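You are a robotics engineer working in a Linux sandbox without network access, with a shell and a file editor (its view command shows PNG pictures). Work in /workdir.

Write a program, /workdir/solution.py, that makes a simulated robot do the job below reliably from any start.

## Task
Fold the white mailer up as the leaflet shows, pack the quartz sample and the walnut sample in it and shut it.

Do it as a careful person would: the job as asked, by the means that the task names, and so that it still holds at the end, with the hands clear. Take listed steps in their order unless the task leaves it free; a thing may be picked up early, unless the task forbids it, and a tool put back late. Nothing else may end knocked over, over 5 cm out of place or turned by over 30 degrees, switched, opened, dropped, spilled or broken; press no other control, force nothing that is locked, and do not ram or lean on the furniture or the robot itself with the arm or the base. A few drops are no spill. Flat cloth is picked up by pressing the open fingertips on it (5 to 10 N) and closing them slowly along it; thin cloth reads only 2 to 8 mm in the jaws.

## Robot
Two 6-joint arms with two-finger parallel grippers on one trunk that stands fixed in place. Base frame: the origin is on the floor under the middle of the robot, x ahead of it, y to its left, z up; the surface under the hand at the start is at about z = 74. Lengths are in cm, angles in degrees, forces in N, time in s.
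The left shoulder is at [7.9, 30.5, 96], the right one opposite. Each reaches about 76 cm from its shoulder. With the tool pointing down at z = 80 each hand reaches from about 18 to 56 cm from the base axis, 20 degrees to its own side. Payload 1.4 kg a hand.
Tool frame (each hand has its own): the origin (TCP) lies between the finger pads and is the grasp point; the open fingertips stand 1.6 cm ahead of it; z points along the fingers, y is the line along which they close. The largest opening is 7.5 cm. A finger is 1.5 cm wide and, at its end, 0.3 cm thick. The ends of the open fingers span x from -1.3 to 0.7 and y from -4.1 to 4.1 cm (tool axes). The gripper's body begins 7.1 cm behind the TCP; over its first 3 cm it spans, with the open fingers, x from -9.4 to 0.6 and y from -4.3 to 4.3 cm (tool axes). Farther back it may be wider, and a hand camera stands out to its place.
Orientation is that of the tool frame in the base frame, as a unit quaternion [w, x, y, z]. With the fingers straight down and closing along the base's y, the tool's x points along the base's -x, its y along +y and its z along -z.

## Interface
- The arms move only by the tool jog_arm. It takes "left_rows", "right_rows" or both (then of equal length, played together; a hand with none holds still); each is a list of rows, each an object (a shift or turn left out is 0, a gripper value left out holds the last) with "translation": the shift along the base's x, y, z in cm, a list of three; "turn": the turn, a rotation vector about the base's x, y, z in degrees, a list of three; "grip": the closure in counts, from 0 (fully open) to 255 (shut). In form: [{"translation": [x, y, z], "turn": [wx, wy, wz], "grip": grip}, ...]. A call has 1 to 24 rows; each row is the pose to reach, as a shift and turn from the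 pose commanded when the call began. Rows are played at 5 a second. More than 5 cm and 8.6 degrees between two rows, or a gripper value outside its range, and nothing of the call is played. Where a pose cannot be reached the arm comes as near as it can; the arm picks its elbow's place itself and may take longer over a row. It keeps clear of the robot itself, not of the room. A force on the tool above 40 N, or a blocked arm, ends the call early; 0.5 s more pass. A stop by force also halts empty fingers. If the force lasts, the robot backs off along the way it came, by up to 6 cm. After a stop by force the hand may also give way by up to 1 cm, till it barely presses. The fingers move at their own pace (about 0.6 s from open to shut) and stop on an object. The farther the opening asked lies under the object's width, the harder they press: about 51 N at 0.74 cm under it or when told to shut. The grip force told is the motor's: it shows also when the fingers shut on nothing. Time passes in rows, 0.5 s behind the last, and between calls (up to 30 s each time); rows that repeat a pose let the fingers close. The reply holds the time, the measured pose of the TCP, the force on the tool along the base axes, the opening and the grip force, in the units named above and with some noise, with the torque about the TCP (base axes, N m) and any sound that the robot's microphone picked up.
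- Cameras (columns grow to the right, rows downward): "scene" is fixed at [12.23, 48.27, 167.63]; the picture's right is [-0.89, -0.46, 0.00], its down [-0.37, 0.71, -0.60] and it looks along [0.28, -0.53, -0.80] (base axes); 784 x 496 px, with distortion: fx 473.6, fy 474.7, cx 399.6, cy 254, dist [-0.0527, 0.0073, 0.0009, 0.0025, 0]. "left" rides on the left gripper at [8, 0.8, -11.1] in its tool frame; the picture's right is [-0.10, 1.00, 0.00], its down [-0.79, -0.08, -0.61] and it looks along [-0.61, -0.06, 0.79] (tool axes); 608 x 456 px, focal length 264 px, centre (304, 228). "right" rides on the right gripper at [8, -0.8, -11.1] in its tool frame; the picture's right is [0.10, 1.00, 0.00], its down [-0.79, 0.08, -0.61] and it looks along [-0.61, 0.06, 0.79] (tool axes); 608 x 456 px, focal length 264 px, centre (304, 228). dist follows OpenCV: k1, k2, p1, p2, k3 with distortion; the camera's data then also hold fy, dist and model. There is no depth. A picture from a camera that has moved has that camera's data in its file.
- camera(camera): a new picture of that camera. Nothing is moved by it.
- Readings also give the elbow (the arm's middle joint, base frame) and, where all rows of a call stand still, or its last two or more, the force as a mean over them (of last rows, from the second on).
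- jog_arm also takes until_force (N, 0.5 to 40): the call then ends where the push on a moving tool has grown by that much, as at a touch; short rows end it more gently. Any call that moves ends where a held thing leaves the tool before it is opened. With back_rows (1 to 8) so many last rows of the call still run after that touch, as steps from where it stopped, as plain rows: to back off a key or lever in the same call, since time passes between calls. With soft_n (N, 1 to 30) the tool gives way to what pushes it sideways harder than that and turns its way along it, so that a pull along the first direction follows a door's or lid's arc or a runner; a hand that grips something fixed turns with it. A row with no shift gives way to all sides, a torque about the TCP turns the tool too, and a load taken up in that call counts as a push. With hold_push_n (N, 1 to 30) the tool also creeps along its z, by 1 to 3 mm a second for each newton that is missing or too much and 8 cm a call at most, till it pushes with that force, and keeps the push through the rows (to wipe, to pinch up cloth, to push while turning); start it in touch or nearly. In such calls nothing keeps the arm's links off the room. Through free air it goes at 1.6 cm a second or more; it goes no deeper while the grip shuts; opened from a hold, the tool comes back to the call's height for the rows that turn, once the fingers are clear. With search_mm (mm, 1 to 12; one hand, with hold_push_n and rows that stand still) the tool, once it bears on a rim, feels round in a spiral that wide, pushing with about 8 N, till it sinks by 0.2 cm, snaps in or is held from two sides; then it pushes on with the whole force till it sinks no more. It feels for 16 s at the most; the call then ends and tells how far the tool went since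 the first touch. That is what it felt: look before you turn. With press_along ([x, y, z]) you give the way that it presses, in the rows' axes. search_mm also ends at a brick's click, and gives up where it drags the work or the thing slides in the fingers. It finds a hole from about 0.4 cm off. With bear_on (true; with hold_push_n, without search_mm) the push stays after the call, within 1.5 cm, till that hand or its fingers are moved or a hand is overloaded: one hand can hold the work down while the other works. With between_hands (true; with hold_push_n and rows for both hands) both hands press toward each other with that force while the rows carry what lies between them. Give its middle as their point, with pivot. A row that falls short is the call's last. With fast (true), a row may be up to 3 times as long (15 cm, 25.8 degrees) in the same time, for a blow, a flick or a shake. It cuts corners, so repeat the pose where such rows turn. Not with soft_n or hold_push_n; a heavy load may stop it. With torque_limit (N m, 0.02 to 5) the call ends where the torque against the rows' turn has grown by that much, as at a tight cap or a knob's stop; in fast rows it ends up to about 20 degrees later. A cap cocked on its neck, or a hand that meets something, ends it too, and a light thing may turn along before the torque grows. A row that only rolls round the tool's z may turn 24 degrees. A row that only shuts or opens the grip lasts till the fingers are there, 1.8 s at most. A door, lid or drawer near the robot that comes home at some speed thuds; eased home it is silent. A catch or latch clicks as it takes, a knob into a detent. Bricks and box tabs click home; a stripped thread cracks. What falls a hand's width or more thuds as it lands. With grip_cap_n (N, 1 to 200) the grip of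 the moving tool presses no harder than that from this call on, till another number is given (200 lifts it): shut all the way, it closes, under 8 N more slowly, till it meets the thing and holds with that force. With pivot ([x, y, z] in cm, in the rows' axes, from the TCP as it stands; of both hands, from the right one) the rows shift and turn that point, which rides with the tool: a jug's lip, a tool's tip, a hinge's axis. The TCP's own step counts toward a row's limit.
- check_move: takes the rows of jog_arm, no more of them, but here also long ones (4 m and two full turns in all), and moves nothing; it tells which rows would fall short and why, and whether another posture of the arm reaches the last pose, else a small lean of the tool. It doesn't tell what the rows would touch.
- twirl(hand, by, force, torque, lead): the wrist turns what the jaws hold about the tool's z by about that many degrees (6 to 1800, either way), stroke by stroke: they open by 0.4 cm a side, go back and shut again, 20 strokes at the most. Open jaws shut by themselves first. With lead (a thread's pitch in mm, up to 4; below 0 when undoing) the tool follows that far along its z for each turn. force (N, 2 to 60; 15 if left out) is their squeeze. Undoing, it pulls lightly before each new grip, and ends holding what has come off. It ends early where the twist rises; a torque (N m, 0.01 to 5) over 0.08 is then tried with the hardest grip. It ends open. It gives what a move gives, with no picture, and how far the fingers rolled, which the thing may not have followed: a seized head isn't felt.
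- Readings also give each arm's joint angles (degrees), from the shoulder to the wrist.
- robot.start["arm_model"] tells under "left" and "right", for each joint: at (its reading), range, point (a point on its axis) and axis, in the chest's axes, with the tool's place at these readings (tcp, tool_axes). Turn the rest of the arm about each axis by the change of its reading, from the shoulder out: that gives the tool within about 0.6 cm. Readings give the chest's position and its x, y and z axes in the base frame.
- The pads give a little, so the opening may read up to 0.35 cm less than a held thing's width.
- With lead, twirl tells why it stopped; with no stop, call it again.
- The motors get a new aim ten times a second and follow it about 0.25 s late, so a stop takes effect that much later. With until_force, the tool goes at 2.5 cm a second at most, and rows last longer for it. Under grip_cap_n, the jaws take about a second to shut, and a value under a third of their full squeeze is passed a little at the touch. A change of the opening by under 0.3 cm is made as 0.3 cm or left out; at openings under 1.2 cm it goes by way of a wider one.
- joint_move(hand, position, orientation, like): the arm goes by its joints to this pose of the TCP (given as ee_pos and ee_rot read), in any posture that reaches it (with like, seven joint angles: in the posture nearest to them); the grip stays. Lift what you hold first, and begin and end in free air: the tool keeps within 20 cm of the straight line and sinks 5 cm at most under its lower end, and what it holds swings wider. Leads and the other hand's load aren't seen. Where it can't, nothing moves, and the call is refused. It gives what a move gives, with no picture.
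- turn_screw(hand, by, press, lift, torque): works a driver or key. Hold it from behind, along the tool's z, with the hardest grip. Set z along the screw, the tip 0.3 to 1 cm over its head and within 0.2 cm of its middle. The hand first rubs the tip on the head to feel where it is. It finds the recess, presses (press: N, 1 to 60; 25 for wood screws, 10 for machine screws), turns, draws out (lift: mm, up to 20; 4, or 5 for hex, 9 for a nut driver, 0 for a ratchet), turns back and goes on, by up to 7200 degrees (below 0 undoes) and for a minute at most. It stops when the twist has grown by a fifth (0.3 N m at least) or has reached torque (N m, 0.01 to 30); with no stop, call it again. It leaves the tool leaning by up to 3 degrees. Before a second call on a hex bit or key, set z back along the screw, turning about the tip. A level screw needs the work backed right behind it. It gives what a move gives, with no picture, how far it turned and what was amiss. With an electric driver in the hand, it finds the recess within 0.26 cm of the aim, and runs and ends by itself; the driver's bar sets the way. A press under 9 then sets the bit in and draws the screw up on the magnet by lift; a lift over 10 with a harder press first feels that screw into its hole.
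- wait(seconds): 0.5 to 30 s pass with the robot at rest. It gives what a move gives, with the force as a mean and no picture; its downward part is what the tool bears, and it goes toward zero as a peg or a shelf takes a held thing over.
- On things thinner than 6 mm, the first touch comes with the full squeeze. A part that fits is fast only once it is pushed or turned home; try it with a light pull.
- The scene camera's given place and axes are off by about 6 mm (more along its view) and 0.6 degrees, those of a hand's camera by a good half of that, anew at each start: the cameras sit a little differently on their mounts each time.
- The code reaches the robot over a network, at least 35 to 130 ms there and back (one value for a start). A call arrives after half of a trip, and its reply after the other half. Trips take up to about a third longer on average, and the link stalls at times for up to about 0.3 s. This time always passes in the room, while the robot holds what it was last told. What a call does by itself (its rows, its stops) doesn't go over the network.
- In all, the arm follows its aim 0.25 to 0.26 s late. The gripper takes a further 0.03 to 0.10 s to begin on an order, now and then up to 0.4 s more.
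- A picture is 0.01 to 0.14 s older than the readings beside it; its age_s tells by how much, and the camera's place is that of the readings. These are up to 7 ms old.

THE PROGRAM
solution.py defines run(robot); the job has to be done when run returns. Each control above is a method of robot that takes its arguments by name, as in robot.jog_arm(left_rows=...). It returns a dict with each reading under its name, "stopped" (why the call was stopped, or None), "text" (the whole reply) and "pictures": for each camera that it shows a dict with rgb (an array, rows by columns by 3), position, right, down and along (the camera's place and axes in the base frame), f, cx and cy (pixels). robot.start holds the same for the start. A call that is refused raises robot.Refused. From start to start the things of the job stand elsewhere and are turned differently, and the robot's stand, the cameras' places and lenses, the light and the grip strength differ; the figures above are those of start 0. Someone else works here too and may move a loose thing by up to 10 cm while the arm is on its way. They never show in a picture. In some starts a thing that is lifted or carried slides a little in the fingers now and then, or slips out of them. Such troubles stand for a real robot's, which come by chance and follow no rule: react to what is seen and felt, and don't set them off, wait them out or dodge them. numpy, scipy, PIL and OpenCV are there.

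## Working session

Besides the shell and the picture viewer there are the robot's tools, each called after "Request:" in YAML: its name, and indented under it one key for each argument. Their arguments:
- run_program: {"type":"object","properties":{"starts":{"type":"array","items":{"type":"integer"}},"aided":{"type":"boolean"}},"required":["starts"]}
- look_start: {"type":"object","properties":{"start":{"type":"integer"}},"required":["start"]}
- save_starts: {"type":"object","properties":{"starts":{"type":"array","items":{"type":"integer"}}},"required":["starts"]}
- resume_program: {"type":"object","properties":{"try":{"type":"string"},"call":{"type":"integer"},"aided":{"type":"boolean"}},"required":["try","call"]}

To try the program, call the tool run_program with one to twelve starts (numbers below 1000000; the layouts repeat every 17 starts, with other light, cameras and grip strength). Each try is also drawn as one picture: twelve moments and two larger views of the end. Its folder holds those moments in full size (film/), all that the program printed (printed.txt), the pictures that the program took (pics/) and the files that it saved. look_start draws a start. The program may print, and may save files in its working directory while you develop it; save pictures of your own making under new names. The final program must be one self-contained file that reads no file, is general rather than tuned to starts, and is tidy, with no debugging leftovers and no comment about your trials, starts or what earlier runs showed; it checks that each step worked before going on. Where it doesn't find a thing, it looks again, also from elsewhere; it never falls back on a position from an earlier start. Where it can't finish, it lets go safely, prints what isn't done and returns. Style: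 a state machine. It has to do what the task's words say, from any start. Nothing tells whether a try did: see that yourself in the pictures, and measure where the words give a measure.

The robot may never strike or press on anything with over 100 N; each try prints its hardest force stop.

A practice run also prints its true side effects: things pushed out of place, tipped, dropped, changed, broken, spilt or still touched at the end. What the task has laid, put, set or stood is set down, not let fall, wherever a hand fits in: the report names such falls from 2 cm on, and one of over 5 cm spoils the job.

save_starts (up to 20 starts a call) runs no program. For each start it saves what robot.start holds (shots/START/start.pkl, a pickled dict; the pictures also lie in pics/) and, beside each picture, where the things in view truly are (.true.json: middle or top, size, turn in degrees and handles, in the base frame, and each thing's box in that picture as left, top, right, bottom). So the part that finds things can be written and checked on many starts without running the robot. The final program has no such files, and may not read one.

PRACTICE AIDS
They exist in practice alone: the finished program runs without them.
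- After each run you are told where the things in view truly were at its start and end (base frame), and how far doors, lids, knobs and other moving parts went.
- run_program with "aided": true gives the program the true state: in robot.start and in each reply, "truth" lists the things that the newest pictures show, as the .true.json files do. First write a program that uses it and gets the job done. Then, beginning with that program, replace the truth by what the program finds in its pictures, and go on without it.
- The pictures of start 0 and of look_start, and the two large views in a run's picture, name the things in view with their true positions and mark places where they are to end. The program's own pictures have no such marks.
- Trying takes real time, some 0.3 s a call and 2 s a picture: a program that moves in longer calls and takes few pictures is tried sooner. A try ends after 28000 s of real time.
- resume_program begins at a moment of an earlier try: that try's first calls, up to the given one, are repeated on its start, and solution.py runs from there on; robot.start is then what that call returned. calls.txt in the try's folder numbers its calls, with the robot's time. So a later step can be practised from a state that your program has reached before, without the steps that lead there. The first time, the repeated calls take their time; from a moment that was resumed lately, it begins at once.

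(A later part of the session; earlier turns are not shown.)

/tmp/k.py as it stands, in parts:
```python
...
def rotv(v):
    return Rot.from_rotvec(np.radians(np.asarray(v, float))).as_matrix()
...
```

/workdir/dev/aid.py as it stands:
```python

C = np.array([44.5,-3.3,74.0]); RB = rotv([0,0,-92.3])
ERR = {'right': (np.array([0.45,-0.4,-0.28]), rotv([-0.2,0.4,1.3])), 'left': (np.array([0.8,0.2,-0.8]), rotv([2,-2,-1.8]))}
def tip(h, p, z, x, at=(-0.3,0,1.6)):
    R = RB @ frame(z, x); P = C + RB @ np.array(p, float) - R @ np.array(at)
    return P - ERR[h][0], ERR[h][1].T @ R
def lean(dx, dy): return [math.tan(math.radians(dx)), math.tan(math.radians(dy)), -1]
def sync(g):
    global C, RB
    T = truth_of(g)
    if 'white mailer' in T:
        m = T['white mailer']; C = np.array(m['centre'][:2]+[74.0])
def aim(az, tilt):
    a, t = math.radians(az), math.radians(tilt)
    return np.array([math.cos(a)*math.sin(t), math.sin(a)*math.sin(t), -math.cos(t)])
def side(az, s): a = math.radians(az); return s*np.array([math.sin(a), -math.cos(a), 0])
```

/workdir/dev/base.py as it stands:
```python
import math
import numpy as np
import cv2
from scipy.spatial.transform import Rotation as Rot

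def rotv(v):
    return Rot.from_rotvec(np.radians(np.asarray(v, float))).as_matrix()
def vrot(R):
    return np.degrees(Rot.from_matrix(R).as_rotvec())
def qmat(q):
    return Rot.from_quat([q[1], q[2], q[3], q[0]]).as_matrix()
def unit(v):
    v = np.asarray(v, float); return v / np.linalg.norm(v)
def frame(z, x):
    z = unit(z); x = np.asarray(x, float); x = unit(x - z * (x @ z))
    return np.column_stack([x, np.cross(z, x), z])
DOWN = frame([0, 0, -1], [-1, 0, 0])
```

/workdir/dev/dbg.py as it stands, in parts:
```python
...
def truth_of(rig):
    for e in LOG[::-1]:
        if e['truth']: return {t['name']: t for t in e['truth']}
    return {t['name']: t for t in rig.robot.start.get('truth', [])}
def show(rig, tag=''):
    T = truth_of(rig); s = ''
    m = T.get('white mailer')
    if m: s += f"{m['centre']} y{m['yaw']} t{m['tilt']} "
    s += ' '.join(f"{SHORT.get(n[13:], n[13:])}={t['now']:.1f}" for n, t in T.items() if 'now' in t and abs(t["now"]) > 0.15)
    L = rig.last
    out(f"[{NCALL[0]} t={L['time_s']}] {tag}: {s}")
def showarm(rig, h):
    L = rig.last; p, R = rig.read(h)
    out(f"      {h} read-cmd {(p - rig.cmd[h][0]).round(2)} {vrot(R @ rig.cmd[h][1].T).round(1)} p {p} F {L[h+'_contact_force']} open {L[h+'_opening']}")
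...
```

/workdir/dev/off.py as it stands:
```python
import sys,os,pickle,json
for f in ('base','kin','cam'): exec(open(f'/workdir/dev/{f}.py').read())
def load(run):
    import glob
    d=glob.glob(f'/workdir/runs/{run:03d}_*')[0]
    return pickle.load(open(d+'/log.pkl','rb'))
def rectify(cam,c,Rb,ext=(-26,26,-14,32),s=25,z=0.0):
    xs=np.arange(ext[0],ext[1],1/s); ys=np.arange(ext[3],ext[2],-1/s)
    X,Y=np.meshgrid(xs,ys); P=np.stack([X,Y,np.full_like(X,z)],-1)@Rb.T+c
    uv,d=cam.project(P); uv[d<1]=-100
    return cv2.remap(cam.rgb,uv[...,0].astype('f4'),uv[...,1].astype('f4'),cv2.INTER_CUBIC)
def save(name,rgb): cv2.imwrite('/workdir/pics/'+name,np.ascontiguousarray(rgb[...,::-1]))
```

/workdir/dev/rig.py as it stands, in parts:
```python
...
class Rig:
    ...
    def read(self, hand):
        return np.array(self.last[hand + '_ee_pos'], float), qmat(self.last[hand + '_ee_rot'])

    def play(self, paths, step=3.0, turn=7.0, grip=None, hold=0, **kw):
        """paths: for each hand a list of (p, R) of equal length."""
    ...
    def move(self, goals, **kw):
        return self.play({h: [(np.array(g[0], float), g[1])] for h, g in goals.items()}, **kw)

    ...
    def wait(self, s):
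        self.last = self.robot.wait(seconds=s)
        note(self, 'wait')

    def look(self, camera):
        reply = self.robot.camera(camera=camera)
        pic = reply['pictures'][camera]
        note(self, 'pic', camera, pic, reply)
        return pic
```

Request:
run_program:
  starts: [15]
  aided: true

```text
start 15: the program ran to its end; ended at 144 s after 75 calls; force stops 0; side effects: sample mailer is still touched; picture: runs/011_start15/film.png
truly, at the start (base frame, cm): white mailer middle [44.5, -3.3, 74.1], turned -92.0 degrees; quartz sample middle [50.2, 36.2, 74.9], turned -170.0 degrees; white mailer inside top [44.9, -3.3, 74.3], turned -92.0 degrees; walnut sample middle [46.2, -32.1, 74.9], turned -80.0 degrees; white mailer right inner wall middle [43.6, -23.2, 74.1], turned to 0.0 degrees (shut 90.0, open 0.0); white mailer left inner wall middle [45.3, 16.6, 74.1], turned to 0.0 degrees (shut 90.0, open 0.0); white mailer right wall top middle [43.8, -19.7, 74.1], turned to 0.0 degrees (shut 90.0, open 0.0); white mailer right front ear middle [35.3, -14.9, 74.1], turned to -0.0 degrees (shut 90.0, open 0.0)
truly, at the end (base frame, cm): white mailer middle [44.6, -5.1, 74.1], turned -93.0 degrees; quartz sample middle [50.1, 35.9, 74.9], turned -172.0 degrees; white mailer inside top [45.0, -5.1, 74.3], turned -93.0 degrees; walnut sample middle [46.0, -33.8, 74.9], turned -85.0 degrees; white mailer left wall top middle [45.5, 11.4, 74.2], turned to -0.3 degrees (shut 90.0, open 0.0); white mailer left inner wall middle [45.7, 14.8, 74.2], turned to 0.1 degrees (shut 90.0, open 0.0); white mailer left outer wall middle [45.3, 7.9, 74.2], turned to 0.1 degrees (shut 90.0, open 0.0); white mailer right outer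 wall middle [44.0, -18.1, 74.2], turned to 0.1 degrees (shut 90.0, open 0.0); white mailer left front ear middle [36.6, 7.3, 74.2], turned to 0.8 degrees (shut 90.0, open 0.0); white mailer front wall middle [35.9, -4.6, 74.2], turned to 0.1 degrees (shut 90.0, open 0.0); white mailer back wall middle [53.4, -5.5, 74.2], turned to 0.0 degrees (shut 90.0, open 0.0); white mailer right front ear middle [35.4, -16.6, 74.2], turned to 0.1 degrees (shut 90.0, open 0.0); white mailer right back ear middle [52.7, -17.5, 74.2], turned to 0.0 degrees (shut 90.0, open 0.0); white mailer left back ear middle [53.9, 6.5, 74.2], turned to 0.1 degrees (shut 90.0, open 0.0); white mailer right inner wall middle [43.6, -25.0, 74.2], turned to 0.0 degrees (shut 90.0, open 0.0); white mailer lid middle [62.1, -6.0, 74.2], turned to -0.0 degrees (shut 90.0, open 0.0)
truly, parts that move: white mailer right inner wall turns from 90 (shut) to 0 (open) degrees: 0 at the start, 0 to 0 on the way, 0 at the end; white mailer left inner wall turns from 90 (shut) to 0 (open) degrees: 0 at the start, 0 to 0.6 on the way, 0.1 at the end; white mailer right wall top turns from 90 (shut) to 0 (open) degrees: 0 at the start, 0 to 0 on the way, 0 at the end; white mailer right front ear turns from 90 (shut) to 0 (open) degrees: -0 at the start, -0 to 0.1 on the way, 0.1 at the end; white mailer right outer wall turns from 90 (shut) to 0 (open) degrees: -0 at the start, -0 to 0.1 on the way, 0.1 at the end; white mailer left wall top turns from 90 (shut) to 0 (open) degrees: 0 at the start, -0.3 to 0.3 on the way, -0.3 at the end; white mailer front wall turns from 90 (shut) to 0 (open) degrees: 0 at the start, 0 to 0.1 on the way, 0.1 at the end; white mailer right back ear turns from 90 (shut) to 0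 (open) degrees: 0 at the start, 0 to 0 on the way, 0 at the end
```

```bash
cd /workdir; cut -c1-200 $(ls -d runs/* | tail -1)/out.txt
```

```text
      right read-cmd [-0.17  0.03  1.34] [ 0.7  0.9 -0.3] p [43.64 -8.92 75.66] F [0.1, -7.9, 30.5] open 7.5
VAR left front ear 70
      left read-cmd [-0.04  0.1   0.27] [0.  0.3 0.1] p [35.56 14.2  76.5 ] F [-1.3, 0.8, 3.9] open 2.52
      left read-cmd [0.09 0.64 0.24] [0.  0.5 0.8] p [35.59 12.25 76.47] F [-2.1, 22.7, 9.9] open 2.52
[6 t=12.1] : [44.4, -3.6, 74.1] y-91.0 t0 lfe=1.0
      left read-cmd [ 0.13  0.49 -0.73] [ 2.4 -0.4  0.7] p [35.63 12.1  77.1 ] F [0.3, 11.0, -0.9] open 2.58
[8 t=13.3] : [44.4, -3.6, 74.1] y-90.0 t0 lfe=3.6
[10 t=14.5] free: [44.4, -3.6, 74.1] y-90.0 t0 lfe=0.9
VAR left inner wall 70
   ! 12 None {'the left forearm leant on something, up to 9 N': ''}
      left read-cmd [0.29 0.13 0.46] [ 0.3 -1.1 -0.1] p [44.71 22.09 76.69] F [-2.0, -1.1, 4.4] open 2.55
   ! 13 None {'the left forearm leant on something, up to 11 N': ''}
      left read-cmd [0.01 0.85 0.3 ] [0.5 1.  0.9] p [44.33 20.31 76.53] F [1.4, 18.2, 6.6] open 2.52
[14 t=19.8] : [44.4, -3.6, 74.1] y-90.0 t0 li=0.3 lt=0.2 lfe=0.9
      left read-cmd [-0.27  0.74 -0.86] [ 2.8  0.  -0.7] p [44.05 20.2  76.97] F [2.0, 10.6, -0.8] open 2.58
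[16 t=21.0] : [44.4, -3.6, 74.1] y-90.0 t0 lfe=0.9
[18 t=22.2] free: [44.4, -3.6, 74.1] y-90.0 t0 lfe=0.9
VAR left inner wall 60
      left read-cmd [0.   0.01 0.28] [-0.2 -0.3  0.2] p [44.41 21.6  76.64] F [-1.2, -0.1, 3.0] open 2.52
      left read-cmd [0.03 0.82 0.24] [0.6 0.5 0.8] p [44.34 19.91 76.6 ] F [1.8, 16.0, 8.0] open 2.55
[22 t=27.1] : [44.4, -3.6, 74.1] y-90.0 t0 li=0.2 lfe=0.9
      left read-cmd [-0.16  0.19 -0.44] [ 1.1 -0.1 -0.4] p [44.15 19.28 77.52] F [2.8, 0.9, -1.5] open 2.55
[24 t=28.3] : [44.4, -3.6, 74.1] y-90.0 t0 lfe=0.9
[26 t=29.5] free: [44.4, -3.6, 74.1] y-90.0 t0 lfe=0.9
[31 t=35.4] friction: [44.4, -3.6, 74.1] y-90.0 t0 lfe=0.9
[33 t=36.4] free: [44.4, -3.6, 74.1] y-90.0 t0 lfe=0.9
[36 t=40.7] scoop: [44.4, -3.6, 74.1] y-90.0 t0 li=0.3 lfe=0.9
[38 t=41.8] in: [44.6, -4.6, 74.1] y-92.0 t0 li=0.6 lt=0.3 lfe=0.9
[40 t=43.8] deep: [44.6, -5.3, 74.1] y-93.0 t0 lt=-0.3 lfe=0.8
[42 t=46.3] at 30: [44.6, -5.3, 74.1] y-93.0 t0 lt=-0.3 lfe=0.8
      left read-cmd [-0.11  0.1  -0.22] [ 0.4 -0.  -0.3] p [43.92 12.18 77.91] F [2.0, 0.7, -2.2] open 0.0
[44 t=48.7] released: [44.6, -5.3, 74.1] y-93.0 t0 lt=-0.3 lfe=0.8
[46 t=54.4] : [44.6, -5.3, 74.1] y-93.0 t0 lt=-0.3 lfe=0.8
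[48 t=56.9] at 60: [44.6, -5.3, 74.1] y-93.0 t0 lt=-0.3 lfe=0.8
      left read-cmd [-0.12 -0.03 -0.1 ] [ 0.1  0.1 -0.4] p [43.83 10.22 79.86] F [1.5, 1.3, -2.2] open 0.0
[50 t=59.3] released: [44.6, -5.3, 74.1] y-93.0 t0 lt=-0.3 lfe=0.8
[52 t=65.1] : [44.6, -5.3, 74.1] y-93.0 t0 lt=-0.3 lfe=0.8
[54 t=67.5] at 90: [44.6, -5.2, 74.1] y-93.0 t0 lt=-0.3 lfe=0.8
      left read-cmd [-0.11 -0.04 -0.06] [-0.1  0.  -0.5] p [43.74  7.71 80.57] F [2.0, 1.1, -1.2] open 0.0
[56 t=69.9] released: [44.6, -5.2, 74.1] y-93.0 t0 lt=-0.3 lfe=0.8
[58 t=75.7] : [44.6, -5.2, 74.1] y-93.0 t0 lt=-0.3 lfe=0.8
[60 t=79.3] at 120: [44.6, -5.2, 74.1] y-93.0 t0 lt=-0.3 lfe=0.8
      left read-cmd [-0.01  0.01  0.24] [-0.1 -0.2 -0.4] p [43.74  5.27 80.2 ] F [-0.9, 0.2, 1.2] open 0.0
[62 t=82.9] released: [44.6, -5.2, 74.1] y-93.0 t0 lt=-0.3 lfe=0.8
[64 t=88.7] : [44.6, -5.2, 74.1] y-93.0 t0 lt=-0.3 lfe=0.8
[66 t=92.3] at 150: [44.6, -5.2, 74.1] y-93.0 t0 lfe=0.8 lt=-0.3
      left read-cmd [-0.07  0.04  0.14] [-0.3 -0.1 -0.4] p [43.61  3.47 78.27] F [-2.2, 0.2, 1.5] open 0.0
[68 t=96.0] released: [44.6, -5.2, 74.1] y-93.0 t0 lt=-0.3 lfe=0.8
[70 t=101.8] : [44.6, -5.2, 74.1] y-93.0 t0 lt=-0.3 lfe=0.8
[72 t=122.6] : [44.6, -5.1, 74.1] y-93.0 t0 lt=-0.3 lfe=0.8
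[74 t=143.3] : [44.6, -5.1, 74.1] y-93.0 t0 lt=-0.3 lfe=0.8
```

```bash
cd /workdir
cat > /tmp/a.py <<'EOF'
exec(open('/workdir/dev/off.py').read())
for e in load(11)[4:11]:
    print(e['n'],e['kind'],[t['now'] for t in e['truth'] or [] if 'left front ear' in t['name']])
EOF
python3 /tmp/a.py
cat > dev/e3.py <<'EOF'
def main(g):
    zl, xl = lean(30, 0), [-1,0,0]
    zr, xr = lean(0,20), [1,0,0]
    g.move({'left': tip('left',[-1,4,4],zl,xl), 'right': tip('right',[3,-13,5],zr,xr)}, grip={'left':0,'right':150})
    g.move({'left': tip('left',[-1,4,-2.0],zl,xl)}, step=1, hold=2); showarm(g,'left')
    R = frame(zr,xr); sgn = -np.sign(R[2,1]); at = (-0.3, sgn*(g.last['right_opening']/2+0.3), 1.6)
    T = lambda y,z: tip('right',[2.5,y,z],zr,xr,at)
    g.play({'right': [T(-12.4,1),T(-12.4,-0.35)]}, step=0.7); showarm(g,'right')
    g.play({'right': [T(-9.8,0.0)]}, step=0.4); showarm(g,'right'); g.look('right'); show(g)
    for z in (0.5,0.9,1.3,1.3,1.7,2.1,2.5,3,3.5):
        g.play({'right': [T(-9.8,z)]}, step=0.4); g.look('right'); show(g,z); showarm(g,'right')
EOF
cat dev/base.py dev/kin.py dev/rig.py dev/dbg.py dev/aid.py dev/e3.py > solution.py
```

```text
5 jog [1.0]
6 pic [1.0]
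7 jog [3.6]
8 pic [3.6]
9 jog [0.9]
10 pic [0.9]
11 jog [0.9]
```

Request:
run_program:
  starts: [15]
  aided: true

```text
start 15: the program ran to its end; ended at 21 s after 23 calls; force stops 0; side effects: sample mailer is still touched; sample mailer back is still touched; picture: runs/012_start15/film.png
truly, at the start (base frame, cm): white mailer middle [44.5, -3.3, 74.1], turned -92.0 degrees; quartz sample middle [50.2, 36.2, 74.9], turned -170.0 degrees; white mailer inside top [44.9, -3.3, 74.3], turned -92.0 degrees; walnut sample middle [46.2, -32.1, 74.9], turned -80.0 degrees; white mailer right inner wall middle [43.6, -23.2, 74.1], turned to 0.0 degrees (shut 90.0, open 0.0); white mailer left inner wall middle [45.3, 16.6, 74.1], turned to 0.0 degrees (shut 90.0, open 0.0); white mailer right wall top middle [43.8, -19.7, 74.1], turned to 0.0 degrees (shut 90.0, open 0.0); white mailer right front ear middle [35.3, -14.9, 74.1], turned to -0.0 degrees (shut 90.0, open 0.0)
truly, at the end (base frame, cm): white mailer middle [44.8, -3.5, 74.1], turned -92.0 degrees; quartz sample middle [50.2, 36.2, 74.9], turned -170.0 degrees; white mailer inside top [45.2, -3.5, 74.3], turned -92.0 degrees; walnut sample middle [46.3, -32.1, 74.9], turned -81.0 degrees; white mailer front wall middle [36.0, -3.2, 74.2], turned to 0.6 degrees (shut 90.0, open 0.0); white mailer back wall middle [53.6, -3.8, 74.1], turned to -0.0 degrees (shut 90.0, open 0.0); white mailer right front ear middle [35.7, -15.2, 74.2], turned to 0.0 degrees (shut 90.0, open 0.0); white mailer left back ear middle [53.9, 8.2, 74.2], turned to 0.1 degrees (shut 90.0, open 0.0); white mailer left outer wall middle [45.3, 9.5, 74.2], turned to 0.0 degrees (shut 90.0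, open 0.0); white mailer lid middle [62.2, -4.1, 74.1], turned to 0.0 degrees (shut 90.0, open 0.0); white mailer right back ear middle [53.0, -15.8, 74.2], turned to 0.0 degrees (shut 90.0, open 0.0); white mailer left wall top middle [45.4, 13.0, 74.2], turned to -0.0 degrees (shut 90.0, open 0.0); white mailer right outer wall middle [44.3, -16.5, 74.2], turned to 0.0 degrees (shut 90.0, open 0.0); white mailer left front ear middle [36.6, 8.8, 74.2], turned to 0.0 degrees (shut 90.0, open 0.0); white mailer left lid wing middle [62.7, 6.9, 74.2], turned to 0.0 degrees (shut 90.0, open 0.0); white mailer left inner wall middle [45.5, 16.4, 74.2], turned to -0.0 degrees (shut 90.0, open 0.0)
truly, parts that move: white mailer right inner wall turns from 90 (shut) to 0 (open) degrees: 0 at the start, 0 to 0 on the way, 0 at the end; white mailer left inner wall turns from 90 (shut) to 0 (open) degrees: 0 at the start, 0 to 0 on the way, -0 at the end; white mailer right wall top turns from 90 (shut) to 0 (open) degrees: 0 at the start, 0 to 0 on the way, 0 at the end; white mailer right front ear turns from 90 (shut) to 0 (open) degrees: -0 at the start, -0 to -0 on the way, 0 at the end; white mailer back wall turns from 90 (shut) to 0 (open) degrees: -0 at the start, -0 to -0 on the way, -0 at the end; white mailer front wall turns from 90 (shut) to 0 (open) degrees: 0 at the start, 0 to 2.9 on the way, 0.6 at the end; white mailer left back ear turns from 90 (shut) to 0 (open) degrees: 0 at the start, 0 to 0.1 on the way, 0.1 at the end; white mailer left outer wall turns from 90 (shut) to 0 (open) degrees: -0 at the start, -0 to -0 on the way, 0 at the end
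```

```bash
cd /workdir; cut -c1-200 $(ls -d runs/* | tail -1)/out.txt
```

```text
      left read-cmd [-0.18  0.    1.68] [-0.4  0.9  0.2] p [47.6  -1.6  75.72] F [-6.8, 6.7, 26.4] open 7.47
      right read-cmd [ 0.01 -0.02  0.24] [-0.2  0.  -0.3] p [32.71 -5.27 76.29] F [-0.5, 0.6, 5.9] open 3.03
      right read-cmd [-1.51 -0.23 -0.2 ] [-0.3  3.7 -0.5] p [33.79 -5.58 76.2 ] F [-7.9, -0.4, 6.2] open 3.09
[5 t=11.2] : [44.7, -3.4, 74.1] y-92.0 t0 
[7 t=12.4] 0.5: [44.8, -3.5, 74.1] y-92.0 t0 
      right read-cmd [-1.43 -0.25 -0.55] [-0.1  3.7 -0.5] p [33.87 -5.6  76.35] F [-3.5, 2.3, -2.0] open 3.09
[9 t=13.4] 0.9: [44.8, -3.5, 74.1] y-92.0 t0 F=2.9
      right read-cmd [-1.42 -0.22 -0.63] [ 0.1  3.7 -0.5] p [33.88 -5.57 76.67] F [-4.0, 0.2, -2.8] open 3.09
[11 t=14.4] 1.3: [44.8, -3.5, 74.1] y-92.0 t0 F=0.6
      right read-cmd [-0.57 -0.14 -0.3 ] [-0.2  1.4 -0.2] p [34.73 -5.49 77.4 ] F [0.3, 0.3, -1.5] open 3.03
[13 t=15.4] 1.3: [44.8, -3.5, 74.1] y-92.0 t0 F=0.6
      right read-cmd [-0.36 -0.1  -0.2 ] [-0.3  0.9 -0.1] p [34.94 -5.45 77.5 ] F [-0.1, 0.8, -2.0] open 3.03
[15 t=16.4] 1.7: [44.8, -3.5, 74.1] y-92.0 t0 F=0.6
      right read-cmd [-0.15  0.09 -0.15] [0.3 0.5 0.1] p [35.15 -5.26 77.95] F [0.8, 1.1, -1.4] open 3.03
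[17 t=17.4] 2.1: [44.8, -3.5, 74.1] y-92.0 t0 F=0.6
      right read-cmd [-0.15  0.1  -0.18] [ 0.5  0.3 -0.1] p [35.15 -5.25 78.32] F [0.3, 0.0, -1.4] open 3.03
[19 t=18.4] 2.5: [44.8, -3.5, 74.1] y-92.0 t0 F=0.6
      right read-cmd [-0.15  0.07 -0.17] [0.4 0.5 0. ] p [35.15 -5.28 78.73] F [0.8, -0.3, -1.8] open 3.03
[21 t=19.6] 3: [44.8, -3.5, 74.1] y-92.0 t0 F=0.6
      right read-cmd [-0.15  0.06 -0.21] [0.3 0.3 0.1] p [35.15 -5.29 79.19] F [-0.7, 0.7, -2.0] open 3.03
[23 t=20.8] 3.5: [44.8, -3.5, 74.1] y-92.0 t0 F=0.6
      right read-cmd [-0.17  0.05 -0.19] [0.3 0.3 0.1] p [35.13 -5.3  79.71] F [0.9, -1.2, -2.6] open 3.03
```

```bash
cd /workdir
cat > dev/e3.py <<'EOF'
def main(g):
    zl, xl = lean(30, 0), [-1,0,0]
    zr, xr = lean(0,20), [1,0,0]
    g.move({'left': tip('left',[-1,5,4],zl,xl), 'right': tip('right',[3,-13,5],zr,xr)}, grip={'left':0,'right':80})
    g.move({'left': tip('left',[-1,5,-2.0],zl,xl)}, step=1, hold=2); showarm(g,'left')
    R = frame(zr,xr); sgn = -np.sign(R[2,1]); at = (-0.3, sgn*(g.last['right_opening']/2+0.3), 1.6)
    T = lambda y,z: tip('right',[2.5,y,z],zr,xr,at)
    g.play({'right': [T(-12.4,1),T(-12.4,-0.35)]}, step=0.7); showarm(g,'right')
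    g.play({'right': [T(-9.8,0.0),T(-7.8,0.2)]}, step=0.4); showarm(g,'right'); g.look('right'); show(g)
    for z in (0.6,1.0,1.4,1.8,1.8,2.2,2.6,3,3.5,4):
        g.play({'right': [T(-7.8+max(0,z-2)*0.5,z)]}, step=0.4); show(g,z); showarm(g,'right')
    g.look('right')
EOF
cat dev/base.py dev/kin.py dev/rig.py dev/dbg.py dev/aid.py dev/e3.py > solution.py
```

```text
(no output)
```

Request:
run_program:
  starts: [15]
  aided: true

```text
start 15: the program ran to its end; ended at 22 s after 16 calls; force stops 0; side effects: sample mailer is still touched; picture: runs/013_start15/film.png
truly, at the start (base frame, cm): white mailer middle [44.5, -3.3, 74.1], turned -92.0 degrees; quartz sample middle [50.2, 36.2, 74.9], turned -170.0 degrees; white mailer inside top [44.9, -3.3, 74.3], turned -92.0 degrees; walnut sample middle [46.2, -32.1, 74.9], turned -80.0 degrees; white mailer right inner wall middle [43.6, -23.2, 74.1], turned to 0.0 degrees (shut 90.0, open 0.0); white mailer left inner wall middle [45.3, 16.6, 74.1], turned to 0.0 degrees (shut 90.0, open 0.0); white mailer right wall top middle [43.8, -19.7, 74.1], turned to 0.0 degrees (shut 90.0, open 0.0); white mailer right front ear middle [35.3, -14.9, 74.1], turned to -0.0 degrees (shut 90.0, open 0.0)
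truly, at the end (base frame, cm): white mailer middle [45.3, -3.7, 74.1], turned -91.0 degrees; quartz sample middle [50.2, 36.2, 74.9], turned -170.0 degrees; white mailer inside top [45.7, -3.7, 74.3], turned -91.0 degrees; white mailer back wall middle [54.2, -3.8, 74.1], turned to 0.0 degrees (shut 90.0, open 0.0); white mailer front wall middle [36.6, -3.5, 74.1], turned to 0.0 degrees (shut 90.0, open 0.0); white mailer left back ear middle [54.2, 8.2, 74.2], turned to 0.1 degrees (shut 90.0, open 0.0); white mailer right front ear middle [36.5, -15.5, 74.2], turned to 0.0 degrees (shut 90.0, open 0.0); white mailer left outer wall middle [45.5, 9.3, 74.2], turned to 0.0 degrees (shut 90.0, open 0.0); white mailer lid middle [62.8, -3.9, 74.1], turned to -0.0 degrees (shut 90.0, open 0.0); white mailer right outer wall middle [45.2, -16.7, 74.2], turned to 0.1 degrees (shut 90.0, open 0.0); white mailer right back ear middle [53.8, -15.8, 74.2], turned to 0.0 degrees (shut 90.0, open 0.0); white mailer left front ear middle [36.8, 8.4, 74.2], turned to 0.0 degrees (shut 90.0, open 0.0); white mailer left wall top middle [45.6, 12.8, 74.2], turned to -0.0 degrees (shut 90.0, open 0.0); white mailer left lid wing middle [63.0, 7.1, 74.2], turned to 0.0 degrees (shut 90.0, open 0.0); white mailer right lid wing middle [62.7, -14.9, 74.2], turned to 0.0 degrees (shut 90.0, open 0.0); white mailer left inner wall middle [45.6, 16.2, 74.2], turned to -0.0 degrees (shut 90.0, open 0.0)
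truly, parts that move: white mailer right inner wall turns from 90 (shut) to 0 (open) degrees: 0 at the start, 0 to 0 on the way, 0 at the end; white mailer left inner wall turns from 90 (shut) to 0 (open) degrees: 0 at the start, 0 to 0 on the way, -0 at the end; white mailer right wall top turns from 90 (shut) to 0 (open) degrees: 0 at the start, 0 to 0 on the way, 0 at the end; white mailer right front ear turns from 90 (shut) to 0 (open) degrees: -0 at the start, -0 to -0 on the way, 0 at the end; white mailer back wall turns from 90 (shut) to 0 (open) degrees: -0 at the start, -0 to -0 on the way, 0 at the end; white mailer front wall turns from 90 (shut) to 0 (open) degrees: 0 at the start, 0 to 9.1 on the way, 0 at the end; white mailer left back ear turns from 90 (shut) to 0 (open) degrees: 0 at the start, 0 to 0.1 on the way, 0.1 at the end; white mailer left outer wall turns from 90 (shut) to 0 (open) degrees: -0 at the start, -0 to -0 on the way, 0 at the end
```

```bash
cd /workdir; cut -c1-200 $(ls -d runs/* | tail -1)/out.txt
```

```text
      left read-cmd [-0.17  0.04  1.68] [-0.3  0.8  0.2] p [48.61 -1.6  75.72] F [-6.0, 6.5, 25.7] open 7.5
      right read-cmd [0.02 0.03 0.23] [-0.3 -0.1 -0.3] p [33.7  -5.26 76.64] F [-1.8, -0.2, 3.3] open 5.1
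      right read-cmd [-2.8  -0.43 -0.6 ] [-0.3  7.3 -0.7] p [35.47 -5.9  76.36] F [-10.7, -1.4, 5.6] open 5.16
[5 t=12.6] : [45.1, -3.6, 74.1] y-91.0 t0 
[6 t=13.6] 0.6: [45.3, -3.7, 74.1] y-91.0 t0 F=0.2
      right read-cmd [-2.59 -0.55 -0.84] [-0.6  6.9 -0.6] p [35.68 -6.02 76.52] F [-7.3, -1.5, -0.7] open 5.16
[7 t=14.5] 1.0: [45.3, -3.7, 74.1] y-91.0 t0 F=2.0
      right read-cmd [-2.59 -0.55 -1.02] [-0.5  6.8 -0.7] p [35.68 -6.02 76.74] F [-5.5, 0.3, -2.0] open 5.16
[8 t=15.3] 1.4: [45.3, -3.7, 74.1] y-91.0 t0 F=5.4
      right read-cmd [-2.57 -0.55 -1.05] [-0.5  6.8 -0.7] p [35.7  -6.02 77.11] F [-6.0, -0.2, -2.8] open 5.16
[9 t=16.2] 1.8: [45.3, -3.7, 74.1] y-91.0 t0 F=9.0
      right read-cmd [-2.51 -0.56 -1.04] [-0.6  6.8 -0.5] p [35.76 -6.03 77.52] F [-6.6, 0.2, -3.8] open 5.16
[10 t=17.1] 1.8: [45.3, -3.7, 74.1] y-91.0 t0 F=9.1
      right read-cmd [-2.51 -0.56 -1.03] [-0.6  6.8 -0.5] p [35.76 -6.03 77.53] F [-6.6, 0.7, -3.9] open 5.16
[11 t=18.1] 2.2: [45.3, -3.7, 74.1] y-91.0 t0 
      right read-cmd [-0.45 -0.11 -0.32] [-0.2  1.3 -0.2] p [37.92 -5.58 78.64] F [0.0, 0.0, -0.9] open 5.1
[12 t=19.1] 2.6: [45.3, -3.7, 74.1] y-91.0 t0 
      right read-cmd [-0.16  0.16 -0.25] [ 0.2  0.4 -0.1] p [38.41 -5.32 79.11] F [-1.0, -0.2, -1.0] open 5.1
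[13 t=20.2] 3: [45.3, -3.7, 74.1] y-91.0 t0 
      right read-cmd [-0.09  0.09 -0.19] [ 0.2  0.4 -0.1] p [38.68 -5.4  79.57] F [-0.8, -1.1, -1.4] open 5.1
[14 t=21.2] 3.5: [45.3, -3.7, 74.1] y-91.0 t0 
      right read-cmd [-0.16  0.07 -0.22] [ 0.1  0.3 -0.1] p [38.86 -5.43 80.04] F [-0.6, -0.7, -1.4] open 5.1
[15 t=22.3] 4: [45.3, -3.7, 74.1] y-91.0 t0 
      right read-cmd [-0.19  0.11 -0.39] [ 0.2  0.3 -0.1] p [39.08 -5.4  80.37] F [-0.3, -1.2, -1.8] open 5.1
```

```bash
cd /workdir
cat > /tmp/a.py <<'EOF'
exec(open('/workdir/dev/off.py').read())
rows=[]
for i in (0,2,4,6,10,15):
    d=pickle.load(open(f'shots/{i}/start.pkl','rb')); ims=[]
    for c in ('scene','left','right'):
        im=rectify(Cam(d['pictures'][c]),np.array([0,0,74.]),rotv([0,0,-90]),ext=(-70,80,0,100),s=3.3)
        for x in (20,30): cv2.line(im,(0,int((100-x)*3.3)),(500,int((100-x)*3.3)),(255,0,0),1)
        cv2.line(im,(231,0),(231,400),(255,0,0),1); cv2.putText(im,str(i),(5,20),0,0.7,(255,255,0),2)
        ims.append(im)
    rows.append(np.hstack(ims))
save('a.png',np.vstack(rows[:4]))
EOF
python3 /tmp/a.py
```

```text
(no output)
```

View /workdir/pics/a.png

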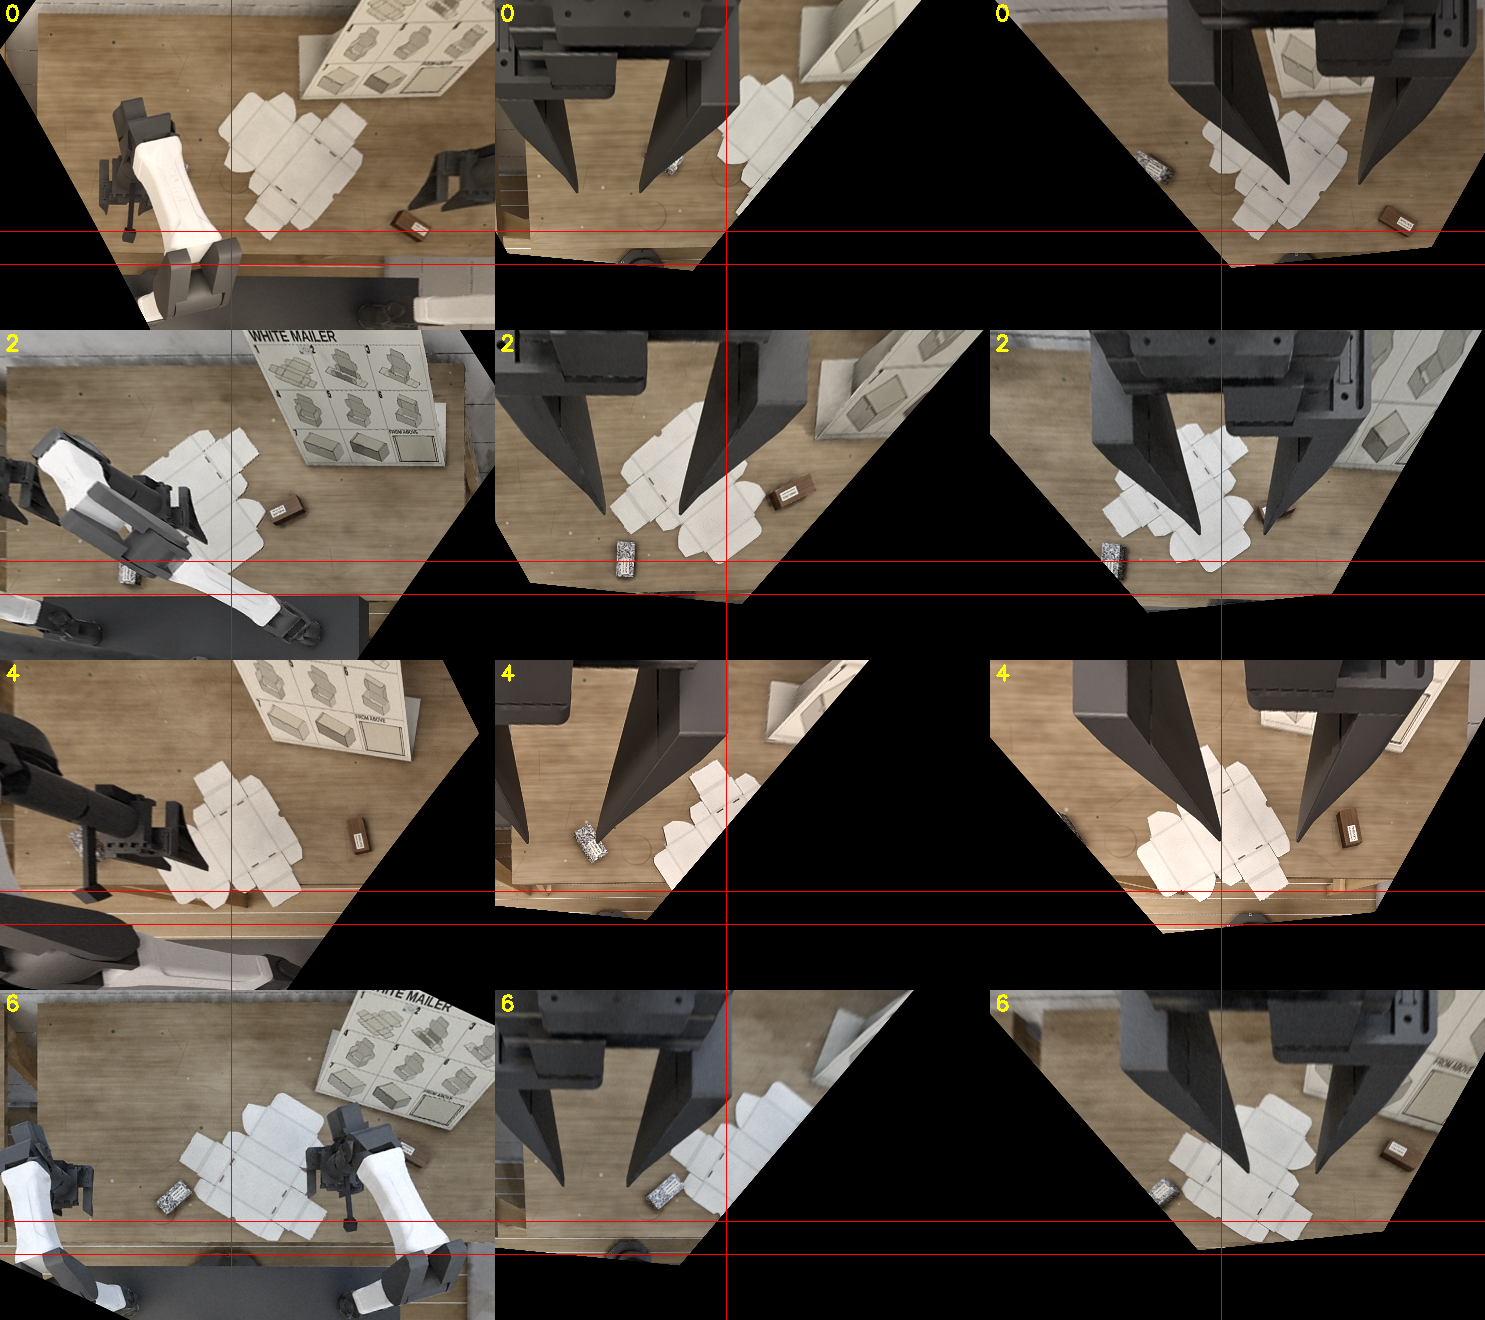

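```bash
cd /workdir
cat > /tmp/a.py <<'EOF'
exec(open('/workdir/dev/off.py').read())
ims=[]
for i in range(17):
    d=pickle.load(open(f'shots/{i}/start.pkl','rb'))
    im=rectify(Cam(d['pictures']['scene']),np.array([0,0,74.]),rotv([0,0,-90]),ext=(-70,80,10,40),s=5)
    for x in (15,20,25,30,35):
        for u in (0,240,490,740): cv2.line(im,(u,int((40-x)*5)),(u+10,int((40-x)*5)),(255,0,0) if x%10==0 else (0,0,255),1)
    cv2.putText(im,str(i),(15,20),0,0.7,(255,255,0),2)
    ims.append(im)
ims.append(im*0)
save('a.png',np.hstack([np.vstack(ims[:9]),np.vstack(ims[9:])]))
EOF
python3 /tmp/a.py
```

```text
(no output)
```

View /workdir/pics/a.png

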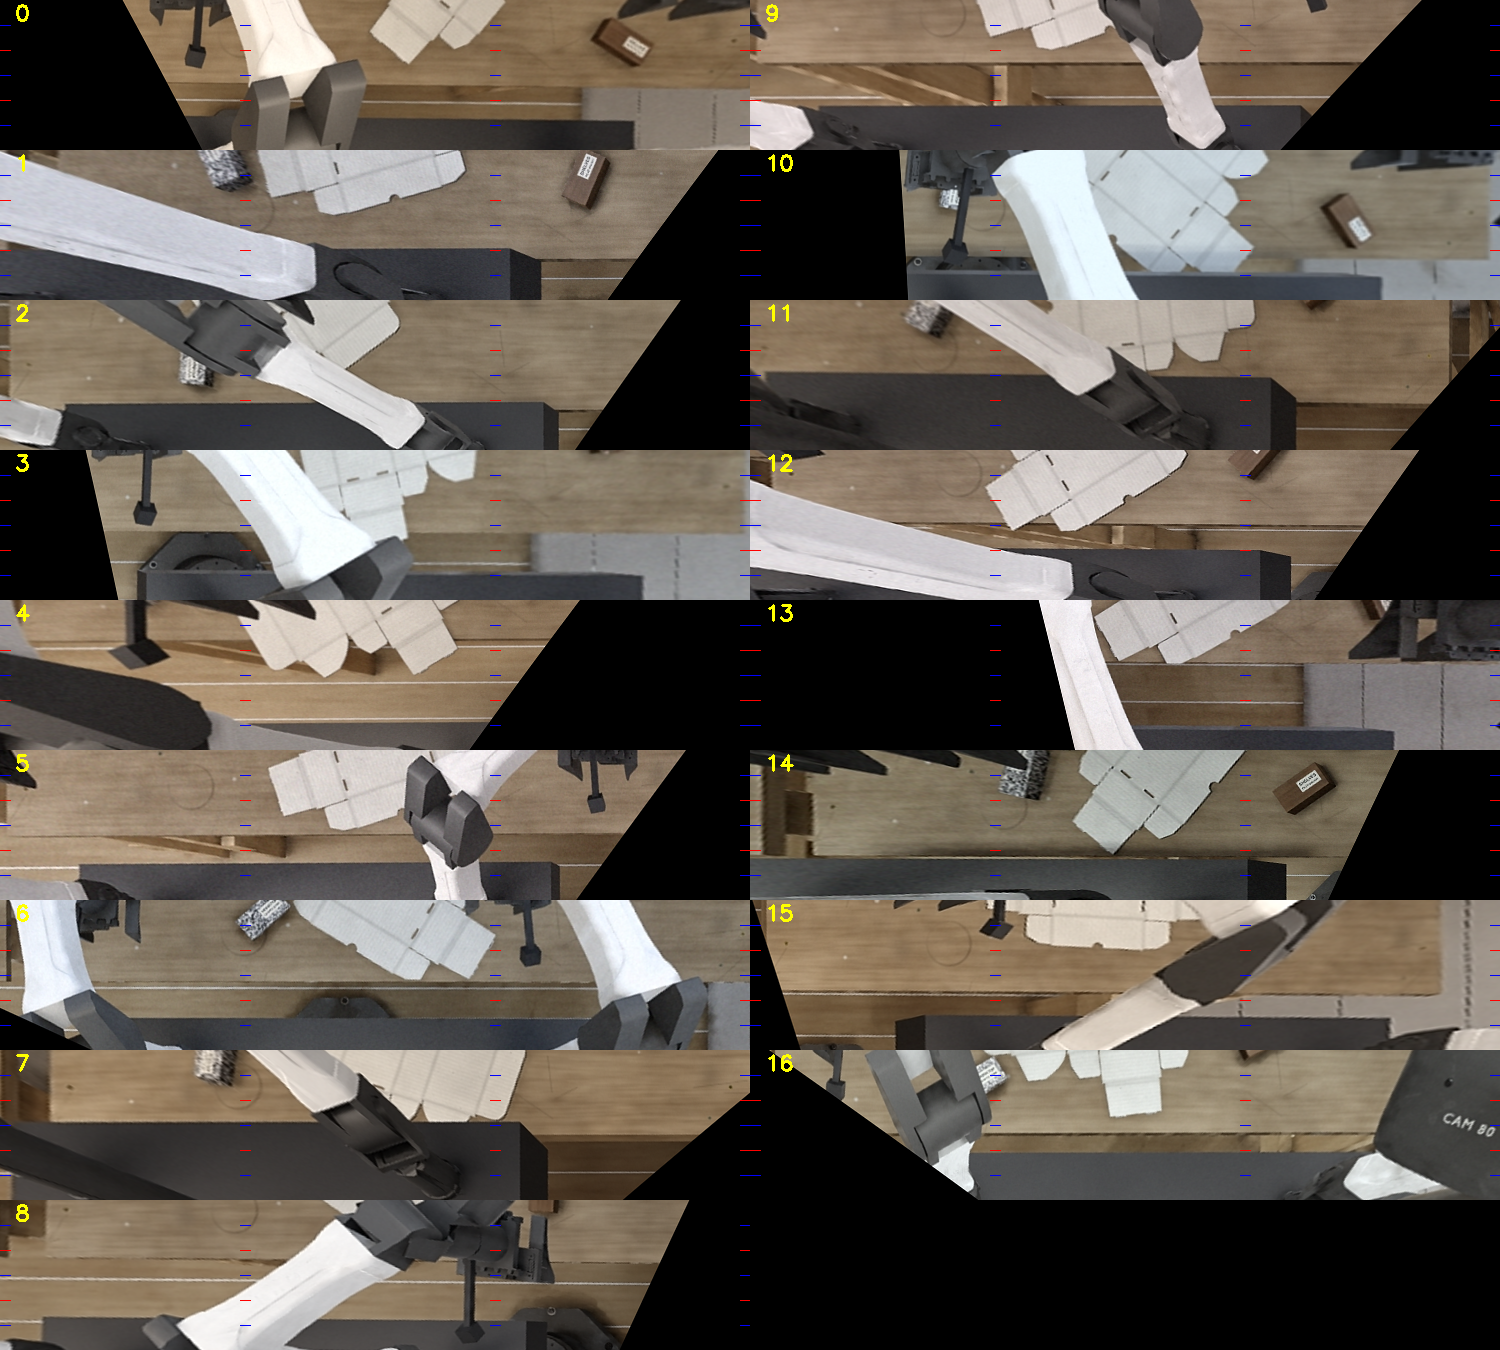

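```bash
cd /workdir
cat > dev/e3.py <<'EOF'
def main(g):
    zl, xl = lean(-30, 0), [1,0,0]
    g.move({'right': tip('right',[5,0,4],zl,xl), 'left': tip('left',[-25,0,5],lean(20,0),[0,-1,0])}, grip={'left':80,'right':0})
    g.move({'right': tip('right',[5,0,-1.2],zl,xl)}, step=1, hold=2); showarm(g,'right')
    xr=[0,-1,0]; op=5.1
    def T(x,z,tilt=20,y=0):
        zr=lean(tilt,0); R=frame(zr,xr); sgn=-np.sign(R[2,1])
        return tip('left',[x,y,z],zr,xr,(-0.3, sgn*(op/2+0.3), 1.6))
    def ang(n): return truth_of(g)['white mailer '+n]['now']
    def end():
        a,b,c = np.radians(np.cumsum([ang('left outer wall'),ang('left wall top'),ang('left inner wall')]))
        return -9.85-6.3*math.cos(a)-0.67*math.cos(b)-6.2*math.cos(c), 6.3*math.sin(a)+0.67*math.sin(b)+6.2*math.sin(c)
    g.play({'left': [T(-23.8,1),T(-23.8,-0.6)]}, step=0.7); showarm(g,'left')
    g.play({'left': [T(-21.2,-0.2)]}, step=0.4); showarm(g,'left'); g.look('left'); g.look('scene'); show(g)
    for z in (0.6,1.4,2.2,3.0,3.8,4.6,5.4,6.2,7.0):
        ex,ez = end()
        g.play({'left': [T(ex+(1.8 if z<3 else 1.4),z)]}, step=0.4); show(g,(z,np.round(end(),2))); showarm(g,'left')
    g.look('left')
    ex,ez = end()
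    g.play({'left': [T(ex,ez-1),T(-22,2),T(-26,1)]}, step=1); show(g,'free')
    for i in range(2):
        g.wait(10); show(g)
    g.look('left')
EOF
cat dev/base.py dev/kin.py dev/rig.py dev/dbg.py dev/aid.py dev/e3.py > solution.py
```

```text
(no output)
```

Request:
run_program:
  starts: [15]
  aided: true

```text
start 15: the program ran to its end; ended at 47 s after 20 calls; force stops 0; side effects: sample mailer is still touched; picture: runs/014_start15/film.png
truly, at the start (base frame, cm): white mailer middle [44.5, -3.3, 74.1], turned -92.0 degrees; quartz sample middle [50.2, 36.2, 74.9], turned -170.0 degrees; white mailer inside top [44.9, -3.3, 74.3], turned -92.0 degrees; walnut sample middle [46.2, -32.1, 74.9], turned -80.0 degrees; white mailer right inner wall middle [43.6, -23.2, 74.1], turned to 0.0 degrees (shut 90.0, open 0.0); white mailer left inner wall middle [45.3, 16.6, 74.1], turned to 0.0 degrees (shut 90.0, open 0.0); white mailer right wall top middle [43.8, -19.7, 74.1], turned to 0.0 degrees (shut 90.0, open 0.0); white mailer right front ear middle [35.3, -14.9, 74.1], turned to -0.0 degrees (shut 90.0, open 0.0)
truly, at the end (base frame, cm): white mailer middle [44.5, -3.2, 74.1], turned -92.0 degrees; quartz sample middle [50.2, 36.2, 74.9], turned -170.0 degrees; white mailer inside top [44.9, -3.2, 74.3], turned -92.0 degrees; white mailer left inner wall middle [45.4, 16.7, 74.2], turned to 0.0 degrees (shut 90.0, open 0.0); white mailer right outer wall middle [43.9, -16.2, 74.1], turned to 0.0 degrees (shut 90.0, open 0.0); white mailer left wall top middle [45.2, 13.3, 74.2], turned to -0.0 degrees (shut 90.0, open 0.0); white mailer right front ear middle [35.3, -14.8, 74.2], turned to 0.0 degrees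 (shut 90.0, open 0.0); white mailer front wall middle [35.7, -2.8, 74.1], turned to 0.0 degrees (shut 90.0, open 0.0); white mailer right back ear middle [52.6, -15.6, 74.1], turned to 0.0 degrees (shut 90.0, open 0.0); white mailer back wall middle [53.3, -3.6, 74.1], turned to 0.0 degrees (shut 90.0, open 0.0); white mailer left outer wall middle [45.1, 9.8, 74.2], turned to 0.0 degrees (shut 90.0, open 0.0); white mailer left front ear middle [36.4, 9.2, 74.2], turned to 0.0 degrees (shut 90.0, open 0.0); white mailer left back ear middle [53.7, 8.4, 74.2], turned to -0.0 degrees (shut 90.0, open 0.0); white mailer right lid wing middle [61.5, -15.0, 74.1], turned to 0.0 degrees (shut 90.0, open 0.0); white mailer lid middle [61.9, -3.9, 74.2], turned to -0.0 degrees (shut 90.0, open 0.0); white mailer left lid wing middle [62.4, 7.1, 74.2], turned to -0.0 degrees (shut 90.0, open 0.0)
truly, parts that move: white mailer right inner wall turns from 90 (shut) to 0 (open) degrees: 0 at the start, 0 to 0 on the way, -0 at the end; white mailer left inner wall turns from 90 (shut) to 0 (open) degrees: 0 at the start, 0 to 0 on the way, 0 at the end; white mailer right wall top turns from 90 (shut) to 0 (open) degrees: 0 at the start, 0 to 0 on the way, -0 at the end; white mailer right front ear turns from 90 (shut) to 0 (open) degrees: -0 at the start, -0 to -0 on the way, 0 at the end; white mailer right outer wall turns from 90 (shut) to 0 (open) degrees: -0 at the start, -0 to -0 on the way, 0 at the end; white mailer left wall top turns from 90 (shut) to 0 (open) degrees: 0 at the start, 0 to 0 on the way, -0 at the end; white mailer front wall turns from 90 (shut) to 0 (open) degrees: 0 at the start, 0 to 0 on the way, 0 at the end; white mailer right back ear turns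 from 90 (shut) to 0 (open) degrees: 0 at the start, 0 to 0 on the way, 0 at the end
```

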